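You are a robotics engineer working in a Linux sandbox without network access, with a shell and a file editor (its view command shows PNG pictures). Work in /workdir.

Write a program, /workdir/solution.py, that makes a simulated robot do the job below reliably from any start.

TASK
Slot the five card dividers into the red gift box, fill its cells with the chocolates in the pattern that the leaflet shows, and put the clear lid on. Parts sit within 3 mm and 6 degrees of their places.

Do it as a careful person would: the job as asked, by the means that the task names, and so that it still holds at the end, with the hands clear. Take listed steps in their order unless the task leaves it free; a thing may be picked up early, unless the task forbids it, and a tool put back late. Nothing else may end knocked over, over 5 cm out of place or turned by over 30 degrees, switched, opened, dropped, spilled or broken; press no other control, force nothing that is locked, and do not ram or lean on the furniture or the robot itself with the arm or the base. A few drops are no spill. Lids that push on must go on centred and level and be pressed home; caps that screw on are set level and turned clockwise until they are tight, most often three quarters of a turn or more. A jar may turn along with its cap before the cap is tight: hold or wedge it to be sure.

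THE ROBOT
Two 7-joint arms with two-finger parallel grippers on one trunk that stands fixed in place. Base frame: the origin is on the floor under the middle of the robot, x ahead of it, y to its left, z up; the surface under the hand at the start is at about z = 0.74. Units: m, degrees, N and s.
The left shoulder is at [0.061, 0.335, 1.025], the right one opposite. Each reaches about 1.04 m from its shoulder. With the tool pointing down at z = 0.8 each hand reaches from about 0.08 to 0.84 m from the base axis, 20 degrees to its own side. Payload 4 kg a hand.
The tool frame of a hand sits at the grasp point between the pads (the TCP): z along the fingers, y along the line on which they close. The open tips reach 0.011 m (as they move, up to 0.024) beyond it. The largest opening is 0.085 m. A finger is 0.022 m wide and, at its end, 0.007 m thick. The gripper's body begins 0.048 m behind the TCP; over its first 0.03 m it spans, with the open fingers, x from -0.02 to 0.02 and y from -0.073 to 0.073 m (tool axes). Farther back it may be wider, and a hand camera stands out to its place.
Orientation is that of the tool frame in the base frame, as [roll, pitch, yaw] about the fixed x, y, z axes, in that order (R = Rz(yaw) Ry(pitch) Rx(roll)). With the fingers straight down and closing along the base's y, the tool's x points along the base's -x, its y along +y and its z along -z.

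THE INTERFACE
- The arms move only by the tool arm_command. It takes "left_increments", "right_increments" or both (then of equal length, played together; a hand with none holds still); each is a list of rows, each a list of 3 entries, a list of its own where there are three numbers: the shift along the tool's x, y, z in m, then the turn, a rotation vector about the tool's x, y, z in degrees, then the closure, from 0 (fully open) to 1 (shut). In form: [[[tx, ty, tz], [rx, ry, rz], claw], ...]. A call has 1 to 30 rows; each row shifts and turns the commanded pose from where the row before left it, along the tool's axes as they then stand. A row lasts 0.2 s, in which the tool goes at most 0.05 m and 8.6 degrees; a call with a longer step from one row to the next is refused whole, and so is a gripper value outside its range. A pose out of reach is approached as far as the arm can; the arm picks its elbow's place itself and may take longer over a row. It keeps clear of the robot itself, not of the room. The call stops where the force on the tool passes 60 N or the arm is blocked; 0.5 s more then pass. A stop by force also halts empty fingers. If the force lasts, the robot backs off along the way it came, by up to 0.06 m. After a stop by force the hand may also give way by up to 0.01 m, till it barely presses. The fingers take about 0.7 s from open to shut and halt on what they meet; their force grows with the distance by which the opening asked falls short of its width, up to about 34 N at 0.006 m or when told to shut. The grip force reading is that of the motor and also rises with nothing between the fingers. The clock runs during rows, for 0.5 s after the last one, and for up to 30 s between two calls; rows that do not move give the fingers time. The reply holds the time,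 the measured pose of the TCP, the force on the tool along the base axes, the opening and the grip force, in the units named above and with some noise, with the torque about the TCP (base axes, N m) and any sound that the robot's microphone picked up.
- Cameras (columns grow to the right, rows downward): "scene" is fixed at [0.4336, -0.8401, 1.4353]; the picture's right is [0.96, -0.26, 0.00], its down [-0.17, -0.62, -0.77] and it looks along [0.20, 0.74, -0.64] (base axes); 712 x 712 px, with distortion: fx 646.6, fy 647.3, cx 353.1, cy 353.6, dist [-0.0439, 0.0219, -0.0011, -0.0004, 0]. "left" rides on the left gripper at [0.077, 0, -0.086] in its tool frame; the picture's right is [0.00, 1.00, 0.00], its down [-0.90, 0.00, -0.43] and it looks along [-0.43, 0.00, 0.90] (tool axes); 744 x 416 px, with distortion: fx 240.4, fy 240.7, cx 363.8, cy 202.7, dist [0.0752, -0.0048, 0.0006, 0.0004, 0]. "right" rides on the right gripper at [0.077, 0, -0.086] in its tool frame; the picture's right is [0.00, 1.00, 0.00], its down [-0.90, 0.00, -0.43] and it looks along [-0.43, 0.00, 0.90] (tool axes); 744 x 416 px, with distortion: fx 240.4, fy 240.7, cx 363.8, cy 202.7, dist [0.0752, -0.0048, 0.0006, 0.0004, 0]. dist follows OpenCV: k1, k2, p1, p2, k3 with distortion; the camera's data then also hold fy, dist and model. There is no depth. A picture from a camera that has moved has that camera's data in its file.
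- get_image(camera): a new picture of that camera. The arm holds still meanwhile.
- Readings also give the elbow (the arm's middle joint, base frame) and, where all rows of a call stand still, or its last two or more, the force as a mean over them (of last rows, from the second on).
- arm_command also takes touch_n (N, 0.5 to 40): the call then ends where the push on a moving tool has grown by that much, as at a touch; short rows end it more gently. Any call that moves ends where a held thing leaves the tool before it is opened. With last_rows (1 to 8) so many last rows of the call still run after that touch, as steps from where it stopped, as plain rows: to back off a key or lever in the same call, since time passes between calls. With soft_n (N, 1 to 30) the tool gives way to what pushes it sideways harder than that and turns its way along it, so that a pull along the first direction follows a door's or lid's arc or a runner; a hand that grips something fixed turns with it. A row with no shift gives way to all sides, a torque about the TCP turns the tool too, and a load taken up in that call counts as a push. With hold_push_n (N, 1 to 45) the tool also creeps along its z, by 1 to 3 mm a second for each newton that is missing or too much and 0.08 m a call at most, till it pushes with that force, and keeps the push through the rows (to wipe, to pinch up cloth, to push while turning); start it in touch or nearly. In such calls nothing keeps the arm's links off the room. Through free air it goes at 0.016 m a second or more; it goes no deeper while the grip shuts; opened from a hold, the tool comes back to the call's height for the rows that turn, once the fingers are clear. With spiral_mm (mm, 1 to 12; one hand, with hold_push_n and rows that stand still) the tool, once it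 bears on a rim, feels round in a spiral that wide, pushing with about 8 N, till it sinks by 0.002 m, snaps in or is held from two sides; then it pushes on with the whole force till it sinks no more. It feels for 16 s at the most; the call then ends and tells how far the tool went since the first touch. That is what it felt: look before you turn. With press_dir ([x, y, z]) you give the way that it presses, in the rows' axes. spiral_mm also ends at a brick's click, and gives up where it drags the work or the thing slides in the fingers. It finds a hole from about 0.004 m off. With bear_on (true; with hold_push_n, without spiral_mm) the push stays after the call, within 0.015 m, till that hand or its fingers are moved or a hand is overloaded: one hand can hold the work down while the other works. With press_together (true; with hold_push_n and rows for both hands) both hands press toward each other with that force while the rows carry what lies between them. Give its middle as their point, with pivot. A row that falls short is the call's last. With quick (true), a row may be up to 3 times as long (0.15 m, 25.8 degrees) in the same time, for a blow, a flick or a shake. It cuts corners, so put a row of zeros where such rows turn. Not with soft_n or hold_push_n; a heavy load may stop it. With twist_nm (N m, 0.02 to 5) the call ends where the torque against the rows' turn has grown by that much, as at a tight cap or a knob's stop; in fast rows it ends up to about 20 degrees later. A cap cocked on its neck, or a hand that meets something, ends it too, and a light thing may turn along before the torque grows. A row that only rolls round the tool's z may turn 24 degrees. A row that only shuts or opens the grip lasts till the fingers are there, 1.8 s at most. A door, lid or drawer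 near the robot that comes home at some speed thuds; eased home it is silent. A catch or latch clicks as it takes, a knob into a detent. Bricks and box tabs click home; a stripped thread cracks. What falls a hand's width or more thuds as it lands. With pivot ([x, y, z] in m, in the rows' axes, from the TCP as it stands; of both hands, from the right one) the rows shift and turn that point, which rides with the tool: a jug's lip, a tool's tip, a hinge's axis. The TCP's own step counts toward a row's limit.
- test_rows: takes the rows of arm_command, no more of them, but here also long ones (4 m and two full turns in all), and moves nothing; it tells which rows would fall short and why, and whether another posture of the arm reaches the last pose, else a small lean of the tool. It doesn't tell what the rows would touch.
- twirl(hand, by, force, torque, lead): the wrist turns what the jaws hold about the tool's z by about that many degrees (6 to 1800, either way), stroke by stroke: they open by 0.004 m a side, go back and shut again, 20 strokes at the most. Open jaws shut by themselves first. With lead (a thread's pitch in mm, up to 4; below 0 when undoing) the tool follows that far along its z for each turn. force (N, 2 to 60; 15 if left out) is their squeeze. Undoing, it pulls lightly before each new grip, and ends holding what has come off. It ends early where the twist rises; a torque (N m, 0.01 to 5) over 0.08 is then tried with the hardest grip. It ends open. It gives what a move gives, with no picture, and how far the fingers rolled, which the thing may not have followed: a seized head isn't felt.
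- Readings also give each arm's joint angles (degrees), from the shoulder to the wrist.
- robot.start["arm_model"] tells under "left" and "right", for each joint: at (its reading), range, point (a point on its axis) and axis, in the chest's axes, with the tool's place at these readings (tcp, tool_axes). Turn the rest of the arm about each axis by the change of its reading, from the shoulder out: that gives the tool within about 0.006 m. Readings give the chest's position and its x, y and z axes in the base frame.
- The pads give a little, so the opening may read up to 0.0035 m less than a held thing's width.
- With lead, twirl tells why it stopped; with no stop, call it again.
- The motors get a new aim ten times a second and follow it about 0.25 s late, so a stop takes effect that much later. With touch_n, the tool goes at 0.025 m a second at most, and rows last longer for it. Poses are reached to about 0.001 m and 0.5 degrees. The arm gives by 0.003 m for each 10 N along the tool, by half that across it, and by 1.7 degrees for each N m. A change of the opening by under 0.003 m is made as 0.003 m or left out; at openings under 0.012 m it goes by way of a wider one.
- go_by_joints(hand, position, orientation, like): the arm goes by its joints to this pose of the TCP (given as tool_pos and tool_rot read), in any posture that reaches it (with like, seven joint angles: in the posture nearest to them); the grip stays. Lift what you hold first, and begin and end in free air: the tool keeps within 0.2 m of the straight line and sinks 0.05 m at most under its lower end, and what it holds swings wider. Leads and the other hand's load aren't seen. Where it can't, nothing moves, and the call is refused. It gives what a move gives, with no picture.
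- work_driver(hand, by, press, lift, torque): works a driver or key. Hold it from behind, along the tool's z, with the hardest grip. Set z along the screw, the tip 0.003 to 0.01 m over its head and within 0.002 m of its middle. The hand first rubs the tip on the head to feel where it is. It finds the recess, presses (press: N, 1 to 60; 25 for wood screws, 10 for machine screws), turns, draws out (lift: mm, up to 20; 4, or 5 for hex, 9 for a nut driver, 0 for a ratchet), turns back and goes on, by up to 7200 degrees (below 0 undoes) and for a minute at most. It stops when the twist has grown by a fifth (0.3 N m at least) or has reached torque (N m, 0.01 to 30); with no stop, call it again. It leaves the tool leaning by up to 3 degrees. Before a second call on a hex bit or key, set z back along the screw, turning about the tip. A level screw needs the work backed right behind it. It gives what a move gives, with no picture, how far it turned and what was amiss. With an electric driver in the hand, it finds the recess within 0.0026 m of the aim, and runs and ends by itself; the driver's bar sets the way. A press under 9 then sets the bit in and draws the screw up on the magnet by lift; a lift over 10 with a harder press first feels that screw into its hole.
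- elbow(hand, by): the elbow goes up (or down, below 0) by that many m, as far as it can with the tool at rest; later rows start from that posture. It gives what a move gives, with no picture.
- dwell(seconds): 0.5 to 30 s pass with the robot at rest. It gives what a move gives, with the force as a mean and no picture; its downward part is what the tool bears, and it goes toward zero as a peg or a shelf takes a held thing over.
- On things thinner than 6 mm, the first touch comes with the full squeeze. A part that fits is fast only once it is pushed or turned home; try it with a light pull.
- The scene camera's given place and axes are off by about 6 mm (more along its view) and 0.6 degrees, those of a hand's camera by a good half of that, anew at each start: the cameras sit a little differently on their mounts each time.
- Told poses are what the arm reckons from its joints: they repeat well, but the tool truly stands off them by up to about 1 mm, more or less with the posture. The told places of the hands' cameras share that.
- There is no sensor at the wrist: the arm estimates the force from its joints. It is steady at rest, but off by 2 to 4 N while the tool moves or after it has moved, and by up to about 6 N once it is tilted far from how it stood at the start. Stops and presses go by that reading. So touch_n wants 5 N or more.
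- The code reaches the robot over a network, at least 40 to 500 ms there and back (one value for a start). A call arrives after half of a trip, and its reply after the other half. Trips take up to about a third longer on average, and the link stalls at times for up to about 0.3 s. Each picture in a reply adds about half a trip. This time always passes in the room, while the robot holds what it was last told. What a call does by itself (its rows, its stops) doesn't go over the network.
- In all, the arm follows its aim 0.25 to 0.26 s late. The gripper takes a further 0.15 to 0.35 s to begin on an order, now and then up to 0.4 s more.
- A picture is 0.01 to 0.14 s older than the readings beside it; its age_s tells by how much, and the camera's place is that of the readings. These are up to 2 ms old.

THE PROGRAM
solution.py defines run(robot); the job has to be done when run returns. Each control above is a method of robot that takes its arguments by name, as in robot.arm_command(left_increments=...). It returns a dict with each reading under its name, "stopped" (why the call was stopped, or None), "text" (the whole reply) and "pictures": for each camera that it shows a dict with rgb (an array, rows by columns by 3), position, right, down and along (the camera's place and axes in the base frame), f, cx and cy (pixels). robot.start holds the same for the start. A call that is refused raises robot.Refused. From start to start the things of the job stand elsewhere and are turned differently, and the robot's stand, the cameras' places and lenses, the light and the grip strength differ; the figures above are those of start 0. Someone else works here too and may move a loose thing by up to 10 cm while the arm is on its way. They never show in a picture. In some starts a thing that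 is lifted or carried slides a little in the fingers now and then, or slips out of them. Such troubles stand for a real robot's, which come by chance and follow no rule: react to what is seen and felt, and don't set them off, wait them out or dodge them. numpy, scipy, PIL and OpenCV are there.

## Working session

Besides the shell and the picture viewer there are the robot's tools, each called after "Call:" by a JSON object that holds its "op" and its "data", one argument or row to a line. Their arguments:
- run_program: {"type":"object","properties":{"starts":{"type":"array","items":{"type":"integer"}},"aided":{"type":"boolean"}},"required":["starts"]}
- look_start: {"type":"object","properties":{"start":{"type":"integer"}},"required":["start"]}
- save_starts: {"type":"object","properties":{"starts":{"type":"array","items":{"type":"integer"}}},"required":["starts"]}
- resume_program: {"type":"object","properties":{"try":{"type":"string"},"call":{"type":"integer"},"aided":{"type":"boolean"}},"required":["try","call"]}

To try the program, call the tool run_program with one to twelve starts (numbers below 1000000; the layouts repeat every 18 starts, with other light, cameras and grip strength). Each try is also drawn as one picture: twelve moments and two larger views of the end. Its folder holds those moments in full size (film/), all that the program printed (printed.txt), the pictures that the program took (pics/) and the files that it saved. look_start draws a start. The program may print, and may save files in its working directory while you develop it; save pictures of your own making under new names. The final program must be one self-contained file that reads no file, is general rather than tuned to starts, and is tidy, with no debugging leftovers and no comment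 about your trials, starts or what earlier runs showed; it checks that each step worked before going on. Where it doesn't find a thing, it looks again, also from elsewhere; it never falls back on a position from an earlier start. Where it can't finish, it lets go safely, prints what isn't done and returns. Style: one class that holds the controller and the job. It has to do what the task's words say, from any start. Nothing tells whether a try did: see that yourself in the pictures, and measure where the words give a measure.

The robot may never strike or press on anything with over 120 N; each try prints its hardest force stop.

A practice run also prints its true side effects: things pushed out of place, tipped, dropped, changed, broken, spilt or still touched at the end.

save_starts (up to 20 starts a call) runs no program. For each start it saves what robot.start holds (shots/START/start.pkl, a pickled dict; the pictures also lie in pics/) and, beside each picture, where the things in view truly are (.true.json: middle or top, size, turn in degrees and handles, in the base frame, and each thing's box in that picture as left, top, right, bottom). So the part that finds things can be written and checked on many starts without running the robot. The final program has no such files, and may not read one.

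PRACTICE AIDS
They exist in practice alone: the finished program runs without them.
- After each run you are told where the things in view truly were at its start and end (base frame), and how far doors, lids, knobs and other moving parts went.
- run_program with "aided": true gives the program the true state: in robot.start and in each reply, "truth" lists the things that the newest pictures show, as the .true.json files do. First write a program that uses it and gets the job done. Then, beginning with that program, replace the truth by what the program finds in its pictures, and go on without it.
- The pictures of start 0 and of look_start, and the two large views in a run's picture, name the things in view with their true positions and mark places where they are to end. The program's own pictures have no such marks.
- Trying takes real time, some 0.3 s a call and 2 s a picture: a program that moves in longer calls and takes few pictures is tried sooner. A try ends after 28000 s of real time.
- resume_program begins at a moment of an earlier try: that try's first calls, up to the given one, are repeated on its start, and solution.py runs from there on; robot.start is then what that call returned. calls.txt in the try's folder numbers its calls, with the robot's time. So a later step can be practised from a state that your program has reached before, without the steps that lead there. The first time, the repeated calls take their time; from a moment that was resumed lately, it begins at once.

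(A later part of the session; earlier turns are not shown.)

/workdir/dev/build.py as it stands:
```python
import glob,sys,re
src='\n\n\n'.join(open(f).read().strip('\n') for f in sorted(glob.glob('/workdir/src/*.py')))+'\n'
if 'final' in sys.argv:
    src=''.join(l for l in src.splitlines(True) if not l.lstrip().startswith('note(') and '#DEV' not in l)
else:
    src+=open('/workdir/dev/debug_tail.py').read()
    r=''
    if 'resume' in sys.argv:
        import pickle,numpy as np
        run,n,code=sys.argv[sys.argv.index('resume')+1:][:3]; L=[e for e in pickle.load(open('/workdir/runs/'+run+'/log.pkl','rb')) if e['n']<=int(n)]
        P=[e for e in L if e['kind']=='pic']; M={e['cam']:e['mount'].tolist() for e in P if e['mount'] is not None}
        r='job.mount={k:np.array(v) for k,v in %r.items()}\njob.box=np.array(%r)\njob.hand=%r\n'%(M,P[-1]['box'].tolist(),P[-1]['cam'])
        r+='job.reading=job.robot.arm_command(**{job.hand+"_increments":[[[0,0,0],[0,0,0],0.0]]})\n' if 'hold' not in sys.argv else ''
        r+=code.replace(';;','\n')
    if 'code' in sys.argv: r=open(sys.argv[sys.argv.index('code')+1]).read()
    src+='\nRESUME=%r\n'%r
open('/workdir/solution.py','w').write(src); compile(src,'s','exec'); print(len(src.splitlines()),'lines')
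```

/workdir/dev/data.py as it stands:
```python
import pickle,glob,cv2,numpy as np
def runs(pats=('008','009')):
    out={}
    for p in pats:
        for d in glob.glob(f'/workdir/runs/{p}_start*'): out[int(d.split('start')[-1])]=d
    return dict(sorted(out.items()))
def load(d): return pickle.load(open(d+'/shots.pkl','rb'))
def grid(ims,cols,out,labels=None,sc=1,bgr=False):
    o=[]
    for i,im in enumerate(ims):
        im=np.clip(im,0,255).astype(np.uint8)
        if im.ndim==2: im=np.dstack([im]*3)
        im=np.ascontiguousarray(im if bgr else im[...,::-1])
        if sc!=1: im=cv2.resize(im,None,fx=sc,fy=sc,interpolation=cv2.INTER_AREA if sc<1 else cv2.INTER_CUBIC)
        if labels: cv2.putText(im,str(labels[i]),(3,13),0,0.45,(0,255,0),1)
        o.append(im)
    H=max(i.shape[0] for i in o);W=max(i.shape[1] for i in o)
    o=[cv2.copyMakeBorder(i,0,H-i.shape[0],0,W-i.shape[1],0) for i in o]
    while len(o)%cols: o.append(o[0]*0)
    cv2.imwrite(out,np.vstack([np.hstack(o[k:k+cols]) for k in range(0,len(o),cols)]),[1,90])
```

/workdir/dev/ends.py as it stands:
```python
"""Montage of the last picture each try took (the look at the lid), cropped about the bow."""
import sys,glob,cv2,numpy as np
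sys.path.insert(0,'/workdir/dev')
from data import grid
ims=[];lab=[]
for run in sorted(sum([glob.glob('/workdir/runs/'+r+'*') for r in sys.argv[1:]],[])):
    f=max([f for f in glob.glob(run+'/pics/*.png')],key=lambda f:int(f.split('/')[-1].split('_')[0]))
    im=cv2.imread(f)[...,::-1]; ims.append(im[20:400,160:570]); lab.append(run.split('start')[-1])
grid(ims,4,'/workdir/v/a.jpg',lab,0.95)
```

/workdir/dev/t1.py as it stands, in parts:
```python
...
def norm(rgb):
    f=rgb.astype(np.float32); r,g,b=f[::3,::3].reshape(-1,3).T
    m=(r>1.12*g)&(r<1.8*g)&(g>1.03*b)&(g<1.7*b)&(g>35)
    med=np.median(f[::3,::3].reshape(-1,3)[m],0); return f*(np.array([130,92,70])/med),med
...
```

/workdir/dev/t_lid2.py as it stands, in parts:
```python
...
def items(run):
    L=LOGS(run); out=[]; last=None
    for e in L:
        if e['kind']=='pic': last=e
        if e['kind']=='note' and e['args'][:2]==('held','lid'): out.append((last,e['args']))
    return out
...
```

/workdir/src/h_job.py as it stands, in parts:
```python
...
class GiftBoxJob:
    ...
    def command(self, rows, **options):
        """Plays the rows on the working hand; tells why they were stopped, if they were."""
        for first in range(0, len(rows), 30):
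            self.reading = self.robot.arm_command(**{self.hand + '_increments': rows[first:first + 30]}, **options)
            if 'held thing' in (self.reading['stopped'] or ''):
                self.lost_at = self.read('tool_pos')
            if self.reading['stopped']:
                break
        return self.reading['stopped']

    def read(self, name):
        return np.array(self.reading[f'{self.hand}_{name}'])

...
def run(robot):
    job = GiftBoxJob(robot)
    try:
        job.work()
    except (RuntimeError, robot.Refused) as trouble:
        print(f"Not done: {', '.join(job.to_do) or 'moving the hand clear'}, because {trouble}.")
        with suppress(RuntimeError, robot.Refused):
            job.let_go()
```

```bash
cd /workdir; python - <<'E'
p='src/h_job.py'; s=open(p).read()
s=s.replace("""                self.lost_at = self.read('tool_pos')
            if self.reading['stopped']:
""","""                self.lost_at = self.read('tool_pos')
                print(f"One of {self.to_do[0]} left the fingers.")
            if self.reading['stopped']:
""") if False else s
s=s.replace("""                self.lost_at = self.read('tool_pos')
            if self.reading['stopped']:
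""","""                self.lost_at = self.read('tool_pos')
                print(f'A part left the fingers while {self.stage}.')
            if self.reading['stopped']:
""") if False else s
s=s.replace("""                self.lost_at = self.read('tool_pos')
            if self.reading['stopped']:
""","""                self.lost_at = self.read('tool_pos')
                print('A part left the fingers during the work on', *self.to_do[:1])
            if self.reading['stopped']:
""")
s=s.replace("    except (RuntimeError, robot.Refused) as trouble:\n        print(f\"Not done","    except Exception as trouble:\n        print(f\"Not done")
open(p,'w').write(s)
E
python dev/build.py final; diff final_v2.py solution.py; awk 'length>120' solution.py; cp solution.py final_v3.py
```

```text
1743 lines
686c686
<         """For each trial pose: the card less the background inside its outlines, and their whole area."""
---
>         """For each candidate pose: the card less the background inside its outlines, and their whole area."""
922a923
>                 print('A part left the fingers during the work on', *self.to_do[:1])
1051c1052
<         """Yields the hint, then what spot(views) finds; surveys anew, from elsewhere, when that runs out."""
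---
>         """Yields the hint, then what spot(views, fresh) finds; surveys anew, from elsewhere, when that runs out."""
1059c1060
<             for place in spot(self.overview()):
---
>             for place in spot(self.overview(), hand is not None):
1166c1167
<         def spot(views):
---
>         def spot(views, _):
1492c1493
<         def spot(views):
---
>         def spot(views, fresh):
1498c1499,1500
<             return sorted(places, key=lambda place: beyond(self.box, BOX_OUTSIDE, place) < 0.003)
---
>             on_box = [place for place in places if fresh and beyond(self.box, BOX_OUTSIDE, place) < 0.003]
>             return [place for place in places if beyond(self.box, BOX_OUTSIDE, place) >= 0.003] + on_box
1615,1617c1617,1618
<         """The pose with the fingertips just clear of the box about a point, closing along the given yaw."""
<         self.use(self.hand_for(point))
<         span = opening / 2 + 0.009
---
>         """Picks the hand and pose to have the fingertips just clear of the box about a point, closing along a yaw."""
>         span, now, found = opening / 2 + 0.009, self.pose()[3], []
1620,1625c1621,1628
<         poses = [reachable(self.hand, hand_pose(np.append(point[:2], TABLE + floor + 0.0013 + corner_drop(tilt)),
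<                                                 across + turn, tilt, opening))
<                  for tilt in range(-30, 26, 3) for turn in (90, -90)]
<         now = self.pose()[3]
<         return min((pose for pose in poses if pose is not None),
<                    key=lambda pose: abs(pose[4]) + abs(pose[3] - now) / 100, default=None)
---
>         for hand, tilt, turn in product(SIDE, range(-30, 26, 3), (90, -90)):
>             tips = np.append(point[:2], TABLE + floor + 0.0013 + corner_drop(tilt))
>             pose = reachable(hand, hand_pose(tips, across + turn, tilt, opening))
>             if pose is not None:
>                 found.append((abs(tilt) + (abs(pose[3] - now) / 100 if hand == self.hand else 10), hand, pose))
>         _, hand, pose = min(found, key=lambda one: one[0], default=(0, self.hand, None))
>         self.use(hand)
>         return pose
1737c1740
<     except (RuntimeError, robot.Refused) as trouble:
---
>     except Exception as trouble:
```

Call:
{"op": "run_program", "data": {
  "starts": [6000,6001,6002,6003,6004,6005,6006,6007,6008,6009,6010,6011]
}}

```text
start 6000: the program ran to its end; ended at 793 s after 638 calls; force stops 0; side effects: none; picture: runs/057_start6000/film.png
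truly, at the start (base frame, m): red gift box middle [0.448, 0.066, 0.751], turned -178.0 degrees; long card divider middle [0.59, 0.315, 0.756], turned -120.0 degrees; long card divider middle [0.535, 0.347, 0.756], turned -120.0 degrees; short card divider middle [0.479, 0.379, 0.756], turned -120.0 degrees; short card divider middle [0.507, 0.363, 0.756], turned -120.0 degrees; short card divider middle [0.563, 0.331, 0.756], turned -120.0 degrees; dark chocolate middle [0.686, 0.187, 0.752], turned -87.0 degrees; dark chocolate middle [0.759, -0.351, 0.752], turned 132.0 degrees; dark chocolate middle [0.817, -0.174, 0.752], turned 141.0 degrees; dark chocolate middle [0.819, -0.058, 0.752], turned 78.0 degrees; raspberry chocolate middle [0.837, -0.003, 0.751], turned 91.0 degrees; raspberry chocolate middle [0.758, -0.01, 0.751], turned 159.0 degrees; raspberry chocolate middle [0.504, -0.275, 0.751], turned 91.0 degrees; raspberry chocolate middle [0.501, -0.209, 0.751], turned 6.0 degrees; white truffle middle [0.739, 0.093, 0.752], turned -13.0 degrees; white truffle middle [0.706, -0.082, 0.764], turned -141.0 degrees
truly, at the end (base frame, m): red gift box middle [0.448, 0.066, 0.751], turned -178.0 degrees; long card divider middle [0.447, 0.086, 0.752], turned -178.0 degrees; long card divider middle [0.448, 0.046, 0.752], turned -178.0 degrees; short card divider middle [0.488, 0.068, 0.752], turned -88.0 degrees; short card divider middle [0.407, 0.064, 0.752], turned -87.0 degrees; short card divider middle [0.448, 0.066, 0.752], turned -88.0 degrees; dark chocolate middle [0.427, 0.065, 0.756], turned -56.0 degrees; dark chocolate middle [0.386, 0.103, 0.756], turned 110.0 degrees; dark chocolate middle [0.468, 0.068, 0.756], turned -176.0 degrees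; dark chocolate middle [0.509, 0.028, 0.756], turned 87.0 degrees; raspberry chocolate middle [0.469, 0.026, 0.755], turned 63.0 degrees; raspberry chocolate middle [0.508, 0.068, 0.755], turned 166.0 degrees; raspberry chocolate middle [0.387, 0.065, 0.755], turned 94.0 degrees; raspberry chocolate middle [0.426, 0.107, 0.755], turned 1.0 degrees; white truffle middle [0.43, 0.025, 0.756], turned 13.0 degrees; white truffle middle [0.466, 0.106, 0.756], turned -164.0 degrees

start 6001: the program ran to its end; ended at 675 s after 530 calls; force stops 0; side effects: none; picture: runs/057_start6001/film.png
truly, at the start (base frame, m): red gift box middle [0.593, 0.019, 0.751], turned 169.0 degrees; long card divider middle [0.706, 0.334, 0.756], turned -77.0 degrees; long card divider middle [0.644, 0.319, 0.756], turned -77.0 degrees; short card divider middle [0.581, 0.305, 0.756], turned -77.0 degrees; short card divider middle [0.613, 0.312, 0.756], turned -77.0 degrees; short card divider middle [0.675, 0.326, 0.756], turned -77.0 degrees; dark chocolate middle [0.765, -0.11, 0.752], turned -2.0 degrees; dark chocolate middle [0.497, -0.161, 0.752], turned -6.0 degrees; dark chocolate middle [0.605, 0.154, 0.752], turned -12.0 degrees; dark chocolate middle [0.664, -0.155, 0.764], turned -179.0 degrees; raspberry chocolate middle [0.464, -0.286, 0.751], turned 114.0 degrees; raspberry chocolate middle [0.561, -0.242, 0.763], turned -83.0 degrees; raspberry chocolate middle [0.76, -0.299, 0.751], turned 166.0 degrees; raspberry chocolate middle [0.511, -0.375, 0.751], turned -58.0 degrees; white truffle middle [0.668, -0.325, 0.764], turned 167.0 degrees; white truffle middle [0.752, -0.163, 0.752], turned 105.0 degrees
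truly, at the end (base frame, m): red gift box middle [0.594, 0.02, 0.751], turned 169.0 degrees; long card divider middle [0.599, 0.04, 0.752], turned -11.0 degrees; long card divider middle [0.59, 0.0, 0.752], turned -11.0 degrees; short card divider middle [0.595, 0.02, 0.752], turned -103.0 degrees; short card divider middle [0.555, 0.028, 0.752], turned -103.0 degrees; short card divider middle [0.634, 0.012, 0.752], turned -102.0 degrees; dark chocolate middle [0.543, 0.071, 0.756], turned -13.0 degrees; dark chocolate middle [0.646, -0.031, 0.756], turned -65.0 degrees; dark chocolate middle [0.614, 0.016, 0.756], turned 31.0 degrees; dark chocolate middle [0.575, 0.023, 0.756], turned -175.0 degrees; raspberry chocolate middle [0.652, 0.008, 0.755], turned 116.0 degrees; raspberry chocolate middle [0.606, -0.023, 0.755], turned -76.0 degrees; raspberry chocolate middle [0.582, 0.063, 0.755], turned 168.0 degrees; raspberry chocolate middle [0.535, 0.031, 0.755], turned -54.0 degrees; white truffle middle [0.567, -0.015, 0.756], turned 166.0 degrees; white truffle middle [0.622, 0.056, 0.756], turned 109.0 degrees

start 6002: the program ran to its end; ended at 785 s after 632 calls; force stops 0; side effects: none; picture: runs/057_start6002/film.png
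truly, at the start (base frame, m): red gift box middle [0.596, -0.077, 0.751], turned -86.0 degrees; long card divider middle [0.699, 0.244, 0.756], turned -66.0 degrees; long card divider middle [0.64, 0.219, 0.756], turned -66.0 degrees; short card divider middle [0.582, 0.193, 0.756], turned -66.0 degrees; short card divider middle [0.611, 0.206, 0.756], turned -66.0 degrees; short card divider middle [0.67, 0.231, 0.756], turned -66.0 degrees; dark chocolate middle [0.506, -0.391, 0.757], turned -149.0 degrees; dark chocolate middle [0.736, -0.42, 0.752], turned -72.0 degrees; dark chocolate middle [0.472, -0.124, 0.752], turned 51.0 degrees; dark chocolate middle [0.445, -0.39, 0.752], turned 103.0 degrees; raspberry chocolate middle [0.757, -0.357, 0.751], turned 10.0 degrees; raspberry chocolate middle [0.568, -0.466, 0.751], turned -83.0 degrees; raspberry chocolate middle [0.485, -0.212, 0.751], turned -159.0 degrees; raspberry chocolate middle [0.763, -0.119, 0.751], turned -141.0 degrees; white truffle middle [0.496, -0.442, 0.752], turned -64.0 degrees; white truffle middle [0.676, -0.283, 0.764], turned -37.0 degrees
truly, at the end (base frame, m): red gift box middle [0.597, -0.077, 0.751], turned -86.0 degrees; long card divider middle [0.618, -0.076, 0.752], turned -86.0 degrees; long card divider middle [0.577, -0.078, 0.752], turned -86.0 degrees; short card divider middle [0.597, -0.077, 0.752], turned 3.0 degrees; short card divider middle [0.594, -0.037, 0.752], turned 4.0 degrees; short card divider middle [0.6, -0.117, 0.752], turned 3.0 degrees; dark chocolate middle [0.561, -0.139, 0.756], turned 66.0 degrees; dark chocolate middle [0.598, -0.097, 0.756], turned 101.0 degrees; raspberry chocolate middle [0.636, -0.054, 0.755], turned 3.0 degrees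; raspberry chocolate middle [0.559, -0.1, 0.755], turned -145.0 degrees; white truffle middle [0.639, -0.095, 0.756], turned -47.0 degrees; gold praline middle [0.642, -0.135, 0.756], turned 59.0 degrees; gold praline middle [0.553, -0.02, 0.756], turned -148.0 degrees; clear lid middle [0.598, -0.077, 0.77], turned 94.0 degrees

start 6003: the program ran to its end; ended at 1003 s after 645 calls; force stops 0; side effects: none; picture: runs/057_start6003/film.png
truly, at the start (base frame, m): red gift box middle [0.576, 0.035, 0.751], turned -21.0 degrees; long card divider middle [0.711, 0.265, 0.756], turned -67.0 degrees; long card divider middle [0.652, 0.24, 0.756], turned -67.0 degrees; short card divider middle [0.593, 0.215, 0.756], turned -67.0 degrees; short card divider middle [0.623, 0.227, 0.756], turned -67.0 degrees; short card divider middle [0.682, 0.252, 0.756], turned -67.0 degrees; dark chocolate middle [0.518, -0.419, 0.752], turned -149.0 degrees; dark chocolate middle [0.752, -0.419, 0.752], turned 128.0 degrees; dark chocolate middle [0.793, -0.348, 0.752], turned -137.0 degrees; dark chocolate middle [0.727, -0.191, 0.764], turned 69.0 degrees; raspberry chocolate middle [0.605, -0.286, 0.763], turned -90.0 degrees; raspberry chocolate middle [0.489, -0.217, 0.751], turned 166.0 degrees; raspberry chocolate middle [0.632, -0.13, 0.751], turned -44.0 degrees; raspberry chocolate middle [0.543, -0.17, 0.751], turned -56.0 degrees; white truffle middle [0.693, -0.134, 0.752], turned -12.0 degrees; white truffle middle [0.541, -0.218, 0.752], turned 104.0 degrees
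truly, at the end (base frame, m): red gift box middle [0.577, 0.035, 0.751], turned -21.0 degrees; long card divider middle [0.584, 0.054, 0.752], turned -21.0 degrees; long card divider middle [0.569, 0.017, 0.752], turned -21.0 degrees; short card divider middle [0.539, 0.049, 0.752], turned -111.0 degrees; short card divider middle [0.614, 0.022, 0.752], turned -112.0 degrees; dark chocolate middle [0.617, -0.024, 0.756], turned -168.0 degrees; dark chocolate middle [0.558, 0.042, 0.756], turned 125.0 degrees; dark chocolate middle [0.595, 0.028, 0.756], turned -138.0 degrees; dark chocolate middle [0.535, 0.094, 0.756], turned 66.0 degrees; raspberry chocolate middle [0.571, 0.079, 0.755], turned -79.0 degrees; raspberry chocolate middle [0.58, -0.008, 0.755], turned 168.0 degrees; raspberry chocolate middle [0.52, 0.056, 0.755], turned -21.0 degrees; raspberry chocolate middle [0.632, 0.014, 0.755], turned -20.0 degrees; white truffle middle [0.609, 0.064, 0.756], turned -50.0 degrees; white truffle middle [0.543, 0.004, 0.756], turned 62.0 degrees; gold praline middle [0.646, 0.052, 0.756], turned -50.0 degrees

start 6004: the program ran to its end; ended at 760 s after 584 calls; force stops 0; side effects: none; picture: runs/057_start6004/film.png
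truly, at the start (base frame, m): red gift box middle [0.613, 0.145, 0.751], turned 113.0 degrees; long card divider middle [0.703, 0.351, 0.756], turned -116.0 degrees; long card divider middle [0.646, 0.379, 0.756], turned -116.0 degrees; short card divider middle [0.588, 0.407, 0.756], turned -116.0 degrees; short card divider middle [0.617, 0.393, 0.756], turned -116.0 degrees; short card divider middle [0.674, 0.365, 0.756], turned -116.0 degrees; dark chocolate middle [0.482, -0.043, 0.752], turned -64.0 degrees; dark chocolate middle [0.547, -0.176, 0.764], turned 70.0 degrees; dark chocolate middle [0.545, -0.298, 0.752], turned 95.0 degrees; dark chocolate middle [0.442, -0.171, 0.752], turned 21.0 degrees; raspberry chocolate middle [0.688, -0.324, 0.751], turned 30.0 degrees; raspberry chocolate middle [0.453, -0.229, 0.751], turned 50.0 degrees; raspberry chocolate middle [0.451, 0.083, 0.751], turned 72.0 degrees; raspberry chocolate middle [0.63, -0.134, 0.763], turned 47.0 degrees; white truffle middle [0.758, -0.207, 0.752], turned -175.0 degrees; white truffle middle [0.661, -0.224, 0.764], turned 143.0 degrees
truly, at the end (base frame, m): red gift box middle [0.614, 0.144, 0.751], turned 113.0 degrees; long card divider middle [0.632, 0.152, 0.752], turned -67.0 degrees; long card divider middle [0.595, 0.136, 0.752], turned -67.0 degrees; short card divider middle [0.63, 0.107, 0.752], turned -156.0 degrees; short card divider middle [0.614, 0.144, 0.752], turned -156.0 degrees; short card divider middle [0.598, 0.181, 0.752], turned -156.0 degrees; dark chocolate middle [0.621, 0.126, 0.756], turned -67.0 degrees; dark chocolate middle [0.626, 0.215, 0.756], turned 21.0 degrees; dark chocolate middle [0.6, 0.073, 0.756], turned 84.0 degrees;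 dark chocolate middle [0.606, 0.162, 0.756], turned 24.0 degrees; raspberry chocolate middle [0.642, 0.177, 0.755], turned -52.0 degrees; raspberry chocolate middle [0.637, 0.089, 0.755], turned 56.0 degrees; raspberry chocolate middle [0.585, 0.11, 0.755], turned 71.0 degrees; raspberry chocolate middle [0.591, 0.2, 0.755], turned 49.0 degrees; white truffle middle [0.658, 0.141, 0.756], turned -145.0 degrees; white truffle middle [0.569, 0.146, 0.756], turned 114.0 degrees

start 6005: the program ran to its end; ended at 874 s after 598 calls; force stops 0; side effects: none; picture: runs/057_start6005/film.png
truly, at the start (base frame, m): red gift box middle [0.595, 0.063, 0.751], turned 21.0 degrees; long card divider middle [0.718, 0.292, 0.756], turned -95.0 degrees; long card divider middle [0.655, 0.298, 0.756], turned -95.0 degrees; short card divider middle [0.591, 0.304, 0.756], turned -95.0 degrees; short card divider middle [0.623, 0.301, 0.756], turned -95.0 degrees; short card divider middle [0.686, 0.295, 0.756], turned -95.0 degrees; dark chocolate middle [0.491, -0.232, 0.752], turned 71.0 degrees; dark chocolate middle [0.437, 0.03, 0.752], turned -158.0 degrees; dark chocolate middle [0.615, -0.323, 0.764], turned -116.0 degrees; dark chocolate middle [0.447, -0.136, 0.752], turned -27.0 degrees; raspberry chocolate middle [0.544, -0.087, 0.756], turned 166.0 degrees; raspberry chocolate middle [0.656, -0.417, 0.751], turned 176.0 degrees; raspberry chocolate middle [0.757, -0.243, 0.751], turned -78.0 degrees; raspberry chocolate middle [0.583, -0.409, 0.751], turned -27.0 degrees; white truffle middle [0.665, -0.068, 0.752], turned -166.0 degrees; white truffle middle [0.493, -0.3, 0.752], turned -8.0 degrees
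truly, at the end (base frame, m): red gift box middle [0.595, 0.063, 0.751], turned 21.0 degrees; long card divider middle [0.602, 0.044, 0.752], turned -159.0 degrees; long card divider middle [0.587, 0.082, 0.752], turned -159.0 degrees; short card divider middle [0.594, 0.063, 0.752], turned -68.0 degrees; short card divider middle [0.632, 0.077, 0.752], turned -69.0 degrees; short card divider middle [0.557, 0.049, 0.752], turned -69.0 degrees; dark chocolate middle [0.665, 0.048, 0.756], turned 100.0 degrees; dark chocolate middle [0.575, 0.056, 0.756], turned -125.0 degrees; dark chocolate middle [0.613, 0.071, 0.756], turned -123.0 degrees; dark chocolate middle [0.525, 0.078, 0.756], turned -8.0 degrees; raspberry chocolate middle [0.561, 0.094, 0.755], turned 142.0 degrees; raspberry chocolate middle [0.628, 0.034, 0.755], turned 171.0 degrees; raspberry chocolate middle [0.539, 0.042, 0.755], turned -81.0 degrees; raspberry chocolate middle [0.65, 0.085, 0.755], turned -33.0 degrees; white truffle middle [0.598, 0.107, 0.756], turned 179.0 degrees; white truffle middle [0.591, 0.018, 0.756], turned -51.0 degrees

start 6006: the program ran to its end; ended at 966 s after 688 calls; force stops 0; side effects: none; picture: runs/057_start6006/film.png
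truly, at the start (base frame, m): red gift box middle [0.646, 0.077, 0.751], turned -92.0 degrees; long card divider middle [0.644, 0.278, 0.756], turned -89.0 degrees; long card divider middle [0.58, 0.277, 0.756], turned -89.0 degrees; short card divider middle [0.516, 0.276, 0.756], turned -89.0 degrees; short card divider middle [0.548, 0.277, 0.756], turned -89.0 degrees; short card divider middle [0.612, 0.278, 0.756], turned -89.0 degrees; dark chocolate middle [0.775, -0.076, 0.757], turned -31.0 degrees; dark chocolate middle [0.811, -0.022, 0.752], turned -135.0 degrees; dark chocolate middle [0.668, -0.07, 0.764], turned -109.0 degrees; dark chocolate middle [0.513, 0.104, 0.752], turned -22.0 degrees; raspberry chocolate middle [0.747, -0.257, 0.763], turned -142.0 degrees; raspberry chocolate middle [0.513, -0.022, 0.751], turned -40.0 degrees; raspberry chocolate middle [0.674, -0.323, 0.751], turned -33.0 degrees; raspberry chocolate middle [0.756, -0.344, 0.751], turned -104.0 degrees; white truffle middle [0.588, -0.243, 0.764], turned -116.0 degrees; white truffle middle [0.577, -0.16, 0.764], turned 162.0 degrees
truly, at the end (base frame, m): red gift box middle [0.648, 0.076, 0.751], turned -92.0 degrees; long card divider middle [0.668, 0.075, 0.752], turned -92.0 degrees; long card divider middle [0.628, 0.077, 0.752], turned -92.0 degrees; short card divider middle [0.647, 0.035, 0.752], turned -4.0 degrees; short card divider middle [0.649, 0.116, 0.752], turned -4.0 degrees; short card divider middle [0.648, 0.076, 0.752], turned -3.0 degrees; dark chocolate middle [0.647, 0.095, 0.756], turned 11.0 degrees; dark chocolate middle [0.606, 0.016, 0.756], turned -133.0 degrees; dark chocolate middle [0.69, 0.136, 0.756], turned -103.0 degrees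; dark chocolate middle [0.647, 0.055, 0.756], turned -4.0 degrees; raspberry chocolate middle [0.651, 0.135, 0.755], turned -95.0 degrees; raspberry chocolate middle [0.606, 0.057, 0.755], turned -31.0 degrees; raspberry chocolate middle [0.645, 0.016, 0.755], turned -3.0 degrees; raspberry chocolate middle [0.689, 0.096, 0.755], turned -99.0 degrees; white truffle middle [0.688, 0.054, 0.756], turned 137.0 degrees; white truffle middle [0.608, 0.096, 0.756], turned -164.0 degrees
A part left the fingers during the work on the chocolates

start 6007: the program ran to its end; ended at 784 s after 606 calls; force stops 0; side effects: none; picture: runs/057_start6007/film.png
truly, at the start (base frame, m): red gift box middle [0.536, 0.089, 0.751], turned -109.0 degrees; long card divider middle [0.725, 0.319, 0.756], turned -72.0 degrees; long card divider middle [0.664, 0.3, 0.756], turned -72.0 degrees; short card divider middle [0.603, 0.281, 0.756], turned -72.0 degrees; short card divider middle [0.633, 0.29, 0.756], turned -72.0 degrees; short card divider middle [0.694, 0.31, 0.756], turned -72.0 degrees; dark chocolate middle [0.735, -0.093, 0.752], turned -72.0 degrees; dark chocolate middle [0.758, -0.195, 0.752], turned -122.0 degrees; dark chocolate middle [0.563, -0.141, 0.764], turned 79.0 degrees; dark chocolate middle [0.731, -0.249, 0.752], turned 38.0 degrees; raspberry chocolate middle [0.503, -0.212, 0.751], turned -97.0 degrees; raspberry chocolate middle [0.464, -0.067, 0.751], turned 176.0 degrees; raspberry chocolate middle [0.569, -0.06, 0.751], turned 140.0 degrees; raspberry chocolate middle [0.644, -0.293, 0.763], turned -117.0 degrees; white truffle middle [0.57, -0.382, 0.752], turned -152.0 degrees; white truffle middle [0.459,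 -0.283, 0.752], turned -60.0 degrees
truly, at the end (base frame, m): red gift box middle [0.537, 0.088, 0.751], turned -109.0 degrees; long card divider middle [0.555, 0.081, 0.752], turned -109.0 degrees; long card divider middle [0.517, 0.095, 0.752], turned -109.0 degrees; short card divider middle [0.55, 0.126, 0.752], turned -19.0 degrees; short card divider middle [0.523, 0.049, 0.752], turned -19.0 degrees; dark chocolate middle [0.529, 0.07, 0.756], turned -52.0 degrees; dark chocolate middle [0.543, 0.107, 0.756], turned -81.0 degrees; dark chocolate middle [0.593, 0.132, 0.756], turned 98.0 degrees; dark chocolate middle [0.479, 0.044, 0.756], turned 68.0 degrees; raspberry chocolate middle [0.493, 0.081, 0.755], turned -75.0 degrees; raspberry chocolate middle [0.517, 0.031, 0.755], turned -176.0 degrees; raspberry chocolate middle [0.58, 0.093, 0.755], turned 128.0 degrees; raspberry chocolate middle [0.555, 0.144, 0.755], turned -120.0 degrees; white truffle middle [0.566, 0.055, 0.756], turned -158.0 degrees; white truffle middle [0.505, 0.12, 0.756], turned -64.0 degrees; gold praline middle [0.519, 0.158, 0.756], turned -112.0 degrees

start 6008: the program ran to its end; ended at 921 s after 622 calls; force stops 0; side effects: none; picture: runs/057_start6008/film.png
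truly, at the start (base frame, m): red gift box middle [0.435, 0.193, 0.751], turned 109.0 degrees; long card divider middle [0.733, 0.3, 0.756], turned -74.0 degrees; long card divider middle [0.671, 0.283, 0.756], turned -74.0 degrees; short card divider middle [0.609, 0.266, 0.756], turned -74.0 degrees; short card divider middle [0.64, 0.275, 0.756], turned -74.0 degrees; short card divider middle [0.702, 0.292, 0.756], turned -74.0 degrees; dark chocolate middle [0.488, -0.195, 0.752], turned -128.0 degrees; dark chocolate middle [0.729, -0.191, 0.752], turned 91.0 degrees; dark chocolate middle [0.505, -0.026, 0.752], turned -37.0 degrees; dark chocolate middle [0.563, -0.376, 0.752], turned 7.0 degrees; raspberry chocolate middle [0.572, -0.018, 0.751], turned -56.0 degrees; raspberry chocolate middle [0.734, -0.36, 0.751], turned -123.0 degrees; raspberry chocolate middle [0.73, -0.093, 0.751], turned 177.0 degrees; raspberry chocolate middle [0.474, -0.321, 0.751], turned -115.0 degrees; white truffle middle [0.781, -0.31, 0.754], turned -118.0 degrees; white truffle middle [0.565, -0.262, 0.764], turned 109.0 degrees
truly, at the end (base frame, m): red gift box middle [0.435, 0.193, 0.751], turned 108.0 degrees; long card divider middle [0.454, 0.199, 0.752], turned -72.0 degrees; long card divider middle [0.416, 0.186, 0.752], turned -72.0 degrees; short card divider middle [0.422, 0.231, 0.752], turned -162.0 degrees; short card divider middle [0.447, 0.154, 0.752], turned -161.0 degrees; dark chocolate middle [0.44, 0.173, 0.756], turned -98.0 degrees; dark chocolate middle [0.454, 0.261, 0.756], turned 65.0 degrees; dark chocolate middle [0.428, 0.212, 0.756], turned -36.0 degrees; dark chocolate middle [0.416, 0.124, 0.756], turned -30.0 degrees; raspberry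 chocolate middle [0.403, 0.161, 0.755], turned -52.0 degrees; raspberry chocolate middle [0.466, 0.224, 0.755], turned -121.0 degrees; raspberry chocolate middle [0.454, 0.136, 0.755], turned 163.0 degrees; raspberry chocolate middle [0.415, 0.249, 0.755], turned -132.0 degrees; white truffle middle [0.479, 0.187, 0.756], turned -162.0 degrees; white truffle middle [0.389, 0.2, 0.756], turned 106.0 degrees; gold praline middle [0.377, 0.236, 0.756], turned -12.0 degrees

start 6009: the program ran to its end; ended at 761 s after 545 calls; force stops 0; side effects: none; picture: runs/057_start6009/film.png
truly, at the start (base frame, m): red gift box middle [0.485, 0.173, 0.751], turned -1.0 degrees; long card divider middle [0.633, 0.414, 0.756], turned -59.0 degrees; long card divider middle [0.578, 0.382, 0.756], turned -59.0 degrees; short card divider middle [0.524, 0.349, 0.756], turned -59.0 degrees; short card divider middle [0.551, 0.365, 0.756], turned -59.0 degrees; short card divider middle [0.606, 0.398, 0.756], turned -59.0 degrees; dark chocolate middle [0.76, -0.105, 0.752], turned -37.0 degrees; dark chocolate middle [0.475, -0.022, 0.752], turned 177.0 degrees; dark chocolate middle [0.556, -0.012, 0.752], turned -58.0 degrees; dark chocolate middle [0.502, -0.101, 0.752], turned -175.0 degrees; raspberry chocolate middle [0.648, -0.01, 0.751], turned -14.0 degrees; raspberry chocolate middle [0.49, -0.143, 0.751], turned -171.0 degrees; raspberry chocolate middle [0.501, -0.329, 0.751], turned -22.0 degrees; raspberry chocolate middle [0.463, -0.212, 0.751], turned 136.0 degrees; white truffle middle [0.694, -0.098, 0.764], turned -23.0 degrees; white truffle middle [0.693, -0.295, 0.764], turned -139.0 degrees
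truly, at the end (base frame, m): red gift box middle [0.487, 0.173, 0.751], turned -1.0 degrees; long card divider middle [0.487, 0.153, 0.752], turned -1.0 degrees; long card divider middle [0.487, 0.193, 0.752], turned -1.0 degrees; short card divider middle [0.488, 0.173, 0.752], turned -91.0 degrees; short card divider middle [0.528, 0.173, 0.752], turned -91.0 degrees; short card divider middle [0.447, 0.174, 0.752], turned -91.0 degrees; dark chocolate middle [0.545, 0.132, 0.756], turned -41.0 degrees; dark chocolate middle [0.428, 0.214, 0.756], turned 178.0 degrees; dark chocolate middle [0.507, 0.173, 0.756], turned -58.0 degrees; dark chocolate middle [0.467, 0.173, 0.756], turned 149.0 degrees; raspberry chocolate middle [0.546, 0.172, 0.755], turned 1.0 degrees; raspberry chocolate middle [0.468, 0.214, 0.755], turned 163.0 degrees; raspberry chocolate middle [0.506, 0.133, 0.755], turned -3.0 degrees; raspberry chocolate middle [0.427, 0.174, 0.755], turned 142.0 degrees; white truffle middle [0.507, 0.212, 0.756], turned -28.0 degrees; white truffle middle [0.466, 0.134, 0.756], turned -150.0 degrees

start 6010: the program ran to its end; ended at 851 s after 603 calls; force stops 0; side effects: none; picture: runs/057_start6010/film.png
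truly, at the start (base frame, m): red gift box middle [0.552, 0.091, 0.751], turned -177.0 degrees; long card divider middle [0.591, 0.347, 0.756], turned -106.0 degrees; long card divider middle [0.529, 0.365, 0.756], turned -106.0 degrees; short card divider middle [0.467, 0.382, 0.756], turned -106.0 degrees; short card divider middle [0.498, 0.373, 0.756], turned -106.0 degrees; short card divider middle [0.56, 0.356, 0.756], turned -106.0 degrees; dark chocolate middle [0.486, 0.209, 0.752], turned 150.0 degrees; dark chocolate middle [0.747, 0.049, 0.752], turned -83.0 degrees; dark chocolate middle [0.74, -0.291, 0.752], turned -137.0 degrees; dark chocolate middle [0.535, -0.21, 0.764], turned 72.0 degrees; raspberry chocolate middle [0.768, -0.213, 0.751], turned 129.0 degrees; raspberry chocolate middle [0.568, -0.086, 0.763], turned -85.0 degrees; raspberry chocolate middle [0.678, 0.132, 0.751], turned 180.0 degrees; raspberry chocolate middle [0.477, -0.281, 0.751], turned -55.0 degrees; white truffle middle [0.598, -0.314, 0.752], turned -48.0 degrees; white truffle middle [0.577, -0.264, 0.752], turned -119.0 degrees
truly, at the end (base frame, m): red gift box middle [0.555, 0.091, 0.751], turned -178.0 degrees; long card divider middle [0.554, 0.111, 0.752], turned -178.0 degrees; long card divider middle [0.556, 0.071, 0.752], turned -178.0 degrees; short card divider middle [0.596, 0.093, 0.752], turned -88.0 degrees; short card divider middle [0.515, 0.089, 0.752], turned -89.0 degrees; short card divider middle [0.555, 0.091, 0.752], turned -88.0 degrees; dark chocolate middle [0.535, 0.089, 0.756], turned 152.0 degrees; dark chocolate middle [0.616, 0.053, 0.756], turned -50.0 degrees; dark chocolate middle [0.493, 0.128, 0.756], turned -147.0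 degrees; dark chocolate middle [0.575, 0.091, 0.756], turned 67.0 degrees; raspberry chocolate middle [0.576, 0.053, 0.755], turned 121.0 degrees; raspberry chocolate middle [0.613, 0.094, 0.755], turned -88.0 degrees; raspberry chocolate middle [0.533, 0.132, 0.755], turned 167.0 degrees; raspberry chocolate middle [0.495, 0.088, 0.755], turned -79.0 degrees; white truffle middle [0.535, 0.05, 0.756], turned -24.0 degrees; white truffle middle [0.574, 0.132, 0.756], turned -73.0 degrees
A part left the fingers during the work on the dividers

start 6011: the program ran to its end; ended at 1113 s after 651 calls; force stops 0; side effects: none; picture: runs/057_start6011/film.png
truly, at the start (base frame, m): red gift box middle [0.539, 0.113, 0.751], turned 91.0 degrees; long card divider middle [0.63, 0.397, 0.756], turned -70.0 degrees; long card divider middle [0.57, 0.376, 0.756], turned -70.0 degrees; short card divider middle [0.51, 0.354, 0.756], turned -70.0 degrees; short card divider middle [0.54, 0.365, 0.756], turned -70.0 degrees; short card divider middle [0.6, 0.386, 0.756], turned -70.0 degrees; dark chocolate middle [0.475, -0.032, 0.752], turned 177.0 degrees; dark chocolate middle [0.7, -0.345, 0.752], turned -71.0 degrees; dark chocolate middle [0.56, -0.19, 0.764], turned 115.0 degrees; dark chocolate middle [0.603, -0.085, 0.764], turned 113.0 degrees; raspberry chocolate middle [0.692, -0.02, 0.751], turned -6.0 degrees; raspberry chocolate middle [0.724, -0.16, 0.756], turned -51.0 degrees; raspberry chocolate middle [0.454, -0.159, 0.751], turned 80.0 degrees; raspberry chocolate middle [0.556, -0.072, 0.763], turned 92.0 degrees; white truffle middle [0.488, -0.224, 0.752], turned -126.0 degrees; white truffle middle [0.498, -0.102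, 0.752], turned -43.0 degrees
truly, at the end (base frame, m): red gift box middle [0.538, 0.114, 0.751], turned 90.0 degrees; long card divider middle [0.558, 0.114, 0.752], turned -90.0 degrees; long card divider middle [0.518, 0.114, 0.752], turned -90.0 degrees; short card divider middle [0.538, 0.155, 0.752], turned 0.0 degrees; short card divider middle [0.538, 0.114, 0.752], turned 0.0 degrees; short card divider middle [0.538, 0.074, 0.752], turned 1.0 degrees; dark chocolate middle [0.5, 0.054, 0.756], turned -151.0 degrees; dark chocolate middle [0.539, 0.135, 0.756], turned -76.0 degrees; dark chocolate middle [0.577, 0.174, 0.756], turned 53.0 degrees; dark chocolate middle [0.538, 0.095, 0.756], turned 119.0 degrees; raspberry chocolate middle [0.578, 0.134, 0.755], turned 21.0 degrees; raspberry chocolate middle [0.539, 0.054, 0.755], turned -91.0 degrees; raspberry chocolate middle [0.499, 0.093, 0.755], turned 75.0 degrees; raspberry chocolate middle [0.538, 0.174, 0.755], turned 92.0 degrees; white truffle middle [0.499, 0.135, 0.756], turned -142.0 degrees; white truffle middle [0.578, 0.094, 0.756], turned -79.0 degrees
A part left the fingers during the work on the dividers
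A part left the fingers during the work on the dividers
```

```bash
cd /workdir/dev; python ends.py 057; cat ../runs/057_start6002/printed.txt | head
```

```text
(no output)
```

View /workdir/v/a.jpg

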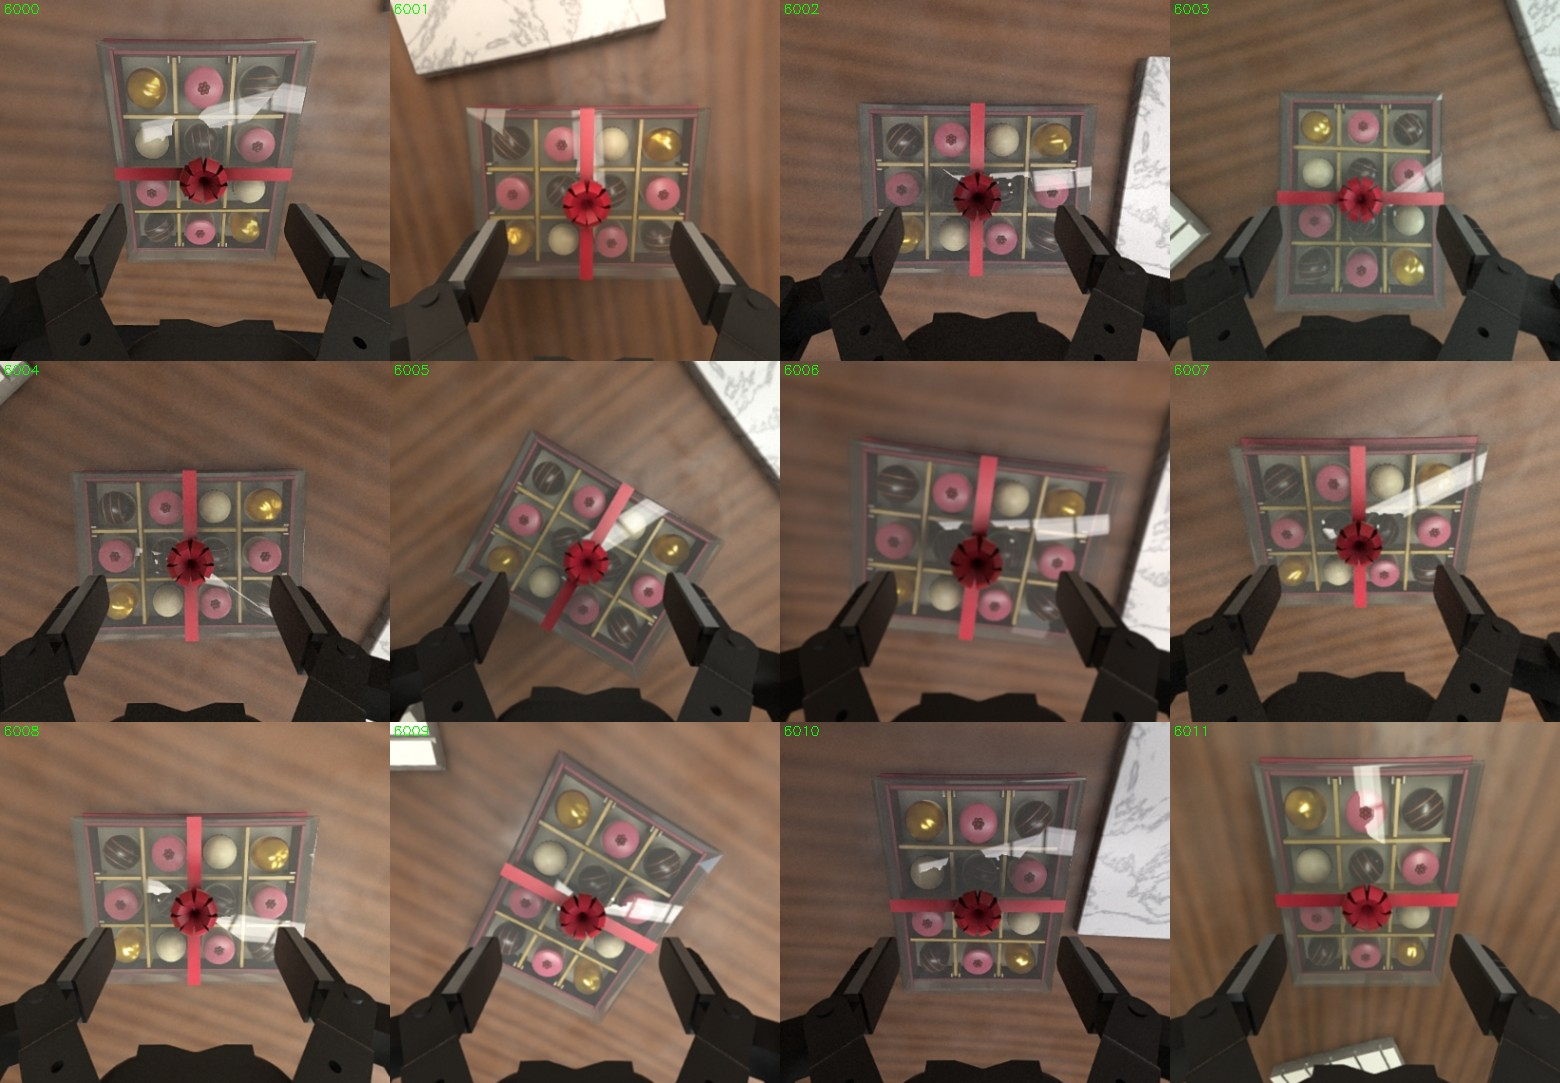

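View /workdir/runs/057_start6002/film.png

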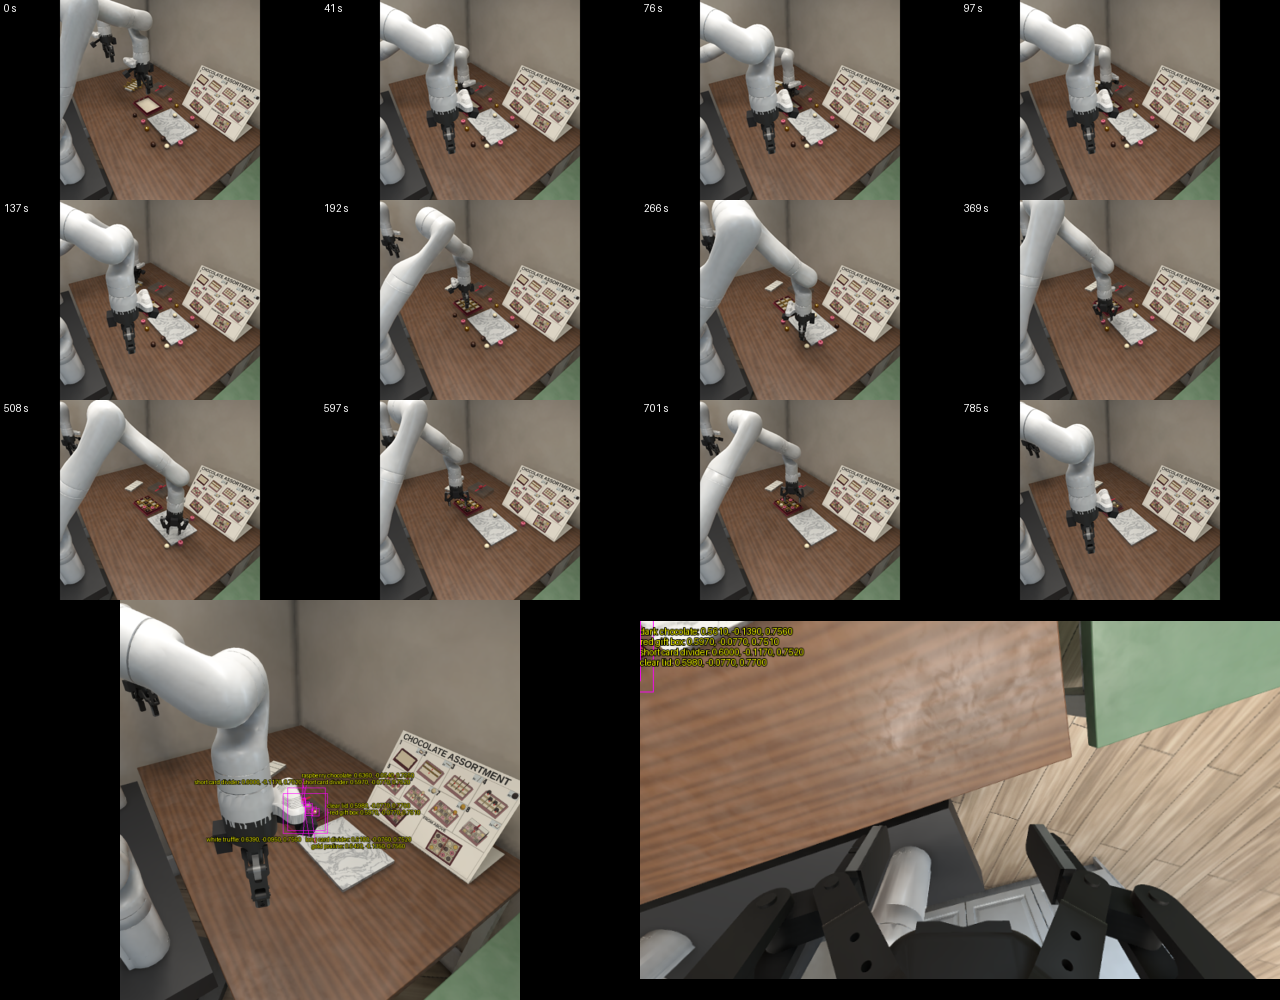

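```bash
cd /workdir/dev; cat > meas.py <<'E'
"""Errors from the reported true end positions (mm, deg)."""
import sys,numpy as np
PAT='DPWG PDDP GWPD'.replace(' ','')
CELLS=[(x,y) for y in (40,0,-40) for x in (-60,-20,20,60)]
for line in open(sys.argv[1]):
    name,*items=line.split(); its=[(i[0],*map(float,i[1:].split(','))) for i in items]
    _,bx,by,ba=its[0]; c,s=np.cos(np.radians(ba)),np.sin(np.radians(ba)); out={}; ang=0; used=set()
    for k,x,y,*a in its[1:]:
        p=np.array([c*(x-bx)+s*(y-by),-s*(x-bx)+c*(y-by)])
        goals={'L':[(0,20),(0,-20)],'S':[(0,0),(40,0),(-40,0)],'C':[(0,0)]}.get(k) or [q for q,t in zip(CELLS,PAT) if t==k]
        d=[np.linalg.norm(p-g) for g in goals]; key=(k,int(np.argmin(d))); assert key not in used; used.add(key)
        g={'L':'div','S':'div','C':'lid'}.get(k,'choc'); out.setdefault(g,[]).append(min(d))
        if a: ang=max(ang,abs((a[0]-ba-90*(k=='S')+90)%180-90))
    print(name,{g:(len(v),round(float(max(v)),1)) for g,v in out.items()},'worst turn',ang)
E
cat > t057.txt <<'E'
6000 B448,66,-178 L447,86,-178 L448,46,-178 S488,68,-88 S407,64,-87 S448,66,-88 D427,65 D386,103 D468,68 D509,28 P469,26 P508,68 P387,65 P426,107 W430,25 W466,106
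6001 B594,20,169 L599,40,-11 L590,0,-11 S595,20,-103 S555,28,-103 S634,12,-102 D543,71 D646,-31 D614,16 D575,23 P652,8 P606,-23 P582,63 P535,31 W567,-15 W622,56
6002 B597,-77,-86 L618,-76,-86 L577,-78,-86 S597,-77,3 S594,-37,4 S600,-117,3 D561,-139 D598,-97 P636,-54 P559,-100 W639,-95 G642,-135 G553,-20 C598,-77,94
6003 B577,35,-21 L584,54,-21 L569,17,-21 S539,49,-111 S614,22,-112 D617,-24 D558,42 D595,28 D535,94 P571,79 P580,-8 P520,56 P632,14 W609,64 W543,4 G646,52
6004 B614,144,113 L632,152,-67 L595,136,-67 S630,107,-156 S614,144,-156 S598,181,-156 D621,126 D626,215 D600,73 D606,162 P642,177 P637,89 P585,110 P591,200 W658,141 W569,146
6005 B595,63,21 L602,44,-159 L587,82,-159 S594,63,-68 S632,77,-69 S557,49,-69 D665,48 D575,56 D613,71 D525,78 P561,94 P628,34 P539,42 P650,85 W598,107 W591,18
6006 B648,76,-92 L668,75,-92 L628,77,-92 S647,35,-4 S649,116,-4 S648,76,-3 D647,95 D606,16 D690,136 D647,55 P651,135 P606,57 P645,16 P689,96 W688,54 W608,96
6007 B537,88,-109 L555,81,-109 L517,95,-109 S550,126,-19 S523,49,-19 D529,70 D543,107 D593,132 D479,44 P493,81 P517,31 P580,93 P555,144 W566,55 W505,120 G519,158
6008 B435,193,108 L454,199,-72 L416,186,-72 S422,231,-162 S447,154,-161 D440,173 D454,261 D428,212 D416,124 P403,161 P466,224 P454,136 P415,249 W479,187 W389,200 G377,236
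6009 B487,173,-1 L487,153,-1 L487,193,-1 S488,173,-91 S528,173,-91 S447,174,-91 D545,132 D428,214 D507,173 D467,173 P546,172 P468,214 P506,133 P427,174 W507,212 W466,134
6010 B555,91,-178 L554,111,-178 L556,71,-178 S596,93,-88 S515,89,-89 S555,91,-88 D535,89 D616,53 D493,128 D575,91 P576,53 P613,94 P533,132 P495,88 W535,50 W574,132
6011 B538,114,90 L558,114,-90 L518,114,-90 S538,155,0 S538,114,0 S538,74,1 D500,54 D539,135 D577,174 D538,95 P578,134 P539,54 P499,93 P538,174 W499,135 W578,94
E
python meas.py t057.txt
```

```text
6000 {'div': (5, 1.2), 'choc': (10, 1.8)} worst turn 1.0
6001 {'div': (5, 1.2), 'choc': (10, 1.1)} worst turn 2.0
6002 {'div': (5, 1.1), 'choc': (7, 1.3), 'lid': (1, 1.0)} worst turn 1.0
6003 {'div': (4, 1.4), 'choc': (11, 2.0)} worst turn 1.0
6004 {'div': (5, 0.6), 'choc': (10, 1.4)} worst turn 1.0
6005 {'div': (5, 1.0), 'choc': (10, 1.4)} worst turn 1.0
6006 {'div': (5, 1.1), 'choc': (10, 2.0)} worst turn 2.0
6007 {'div': (4, 1.5), 'choc': (11, 2.5)} worst turn 0
6008 {'div': (4, 1.0), 'choc': (11, 2.2)} worst turn 1.0
6009 {'div': (5, 1.2), 'choc': (10, 1.3)} worst turn 0
6010 {'div': (5, 1.2), 'choc': (10, 2.2)} worst turn 1.0
6011 {'div': (5, 1.0), 'choc': (10, 2.0)} worst turn 1.0
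```

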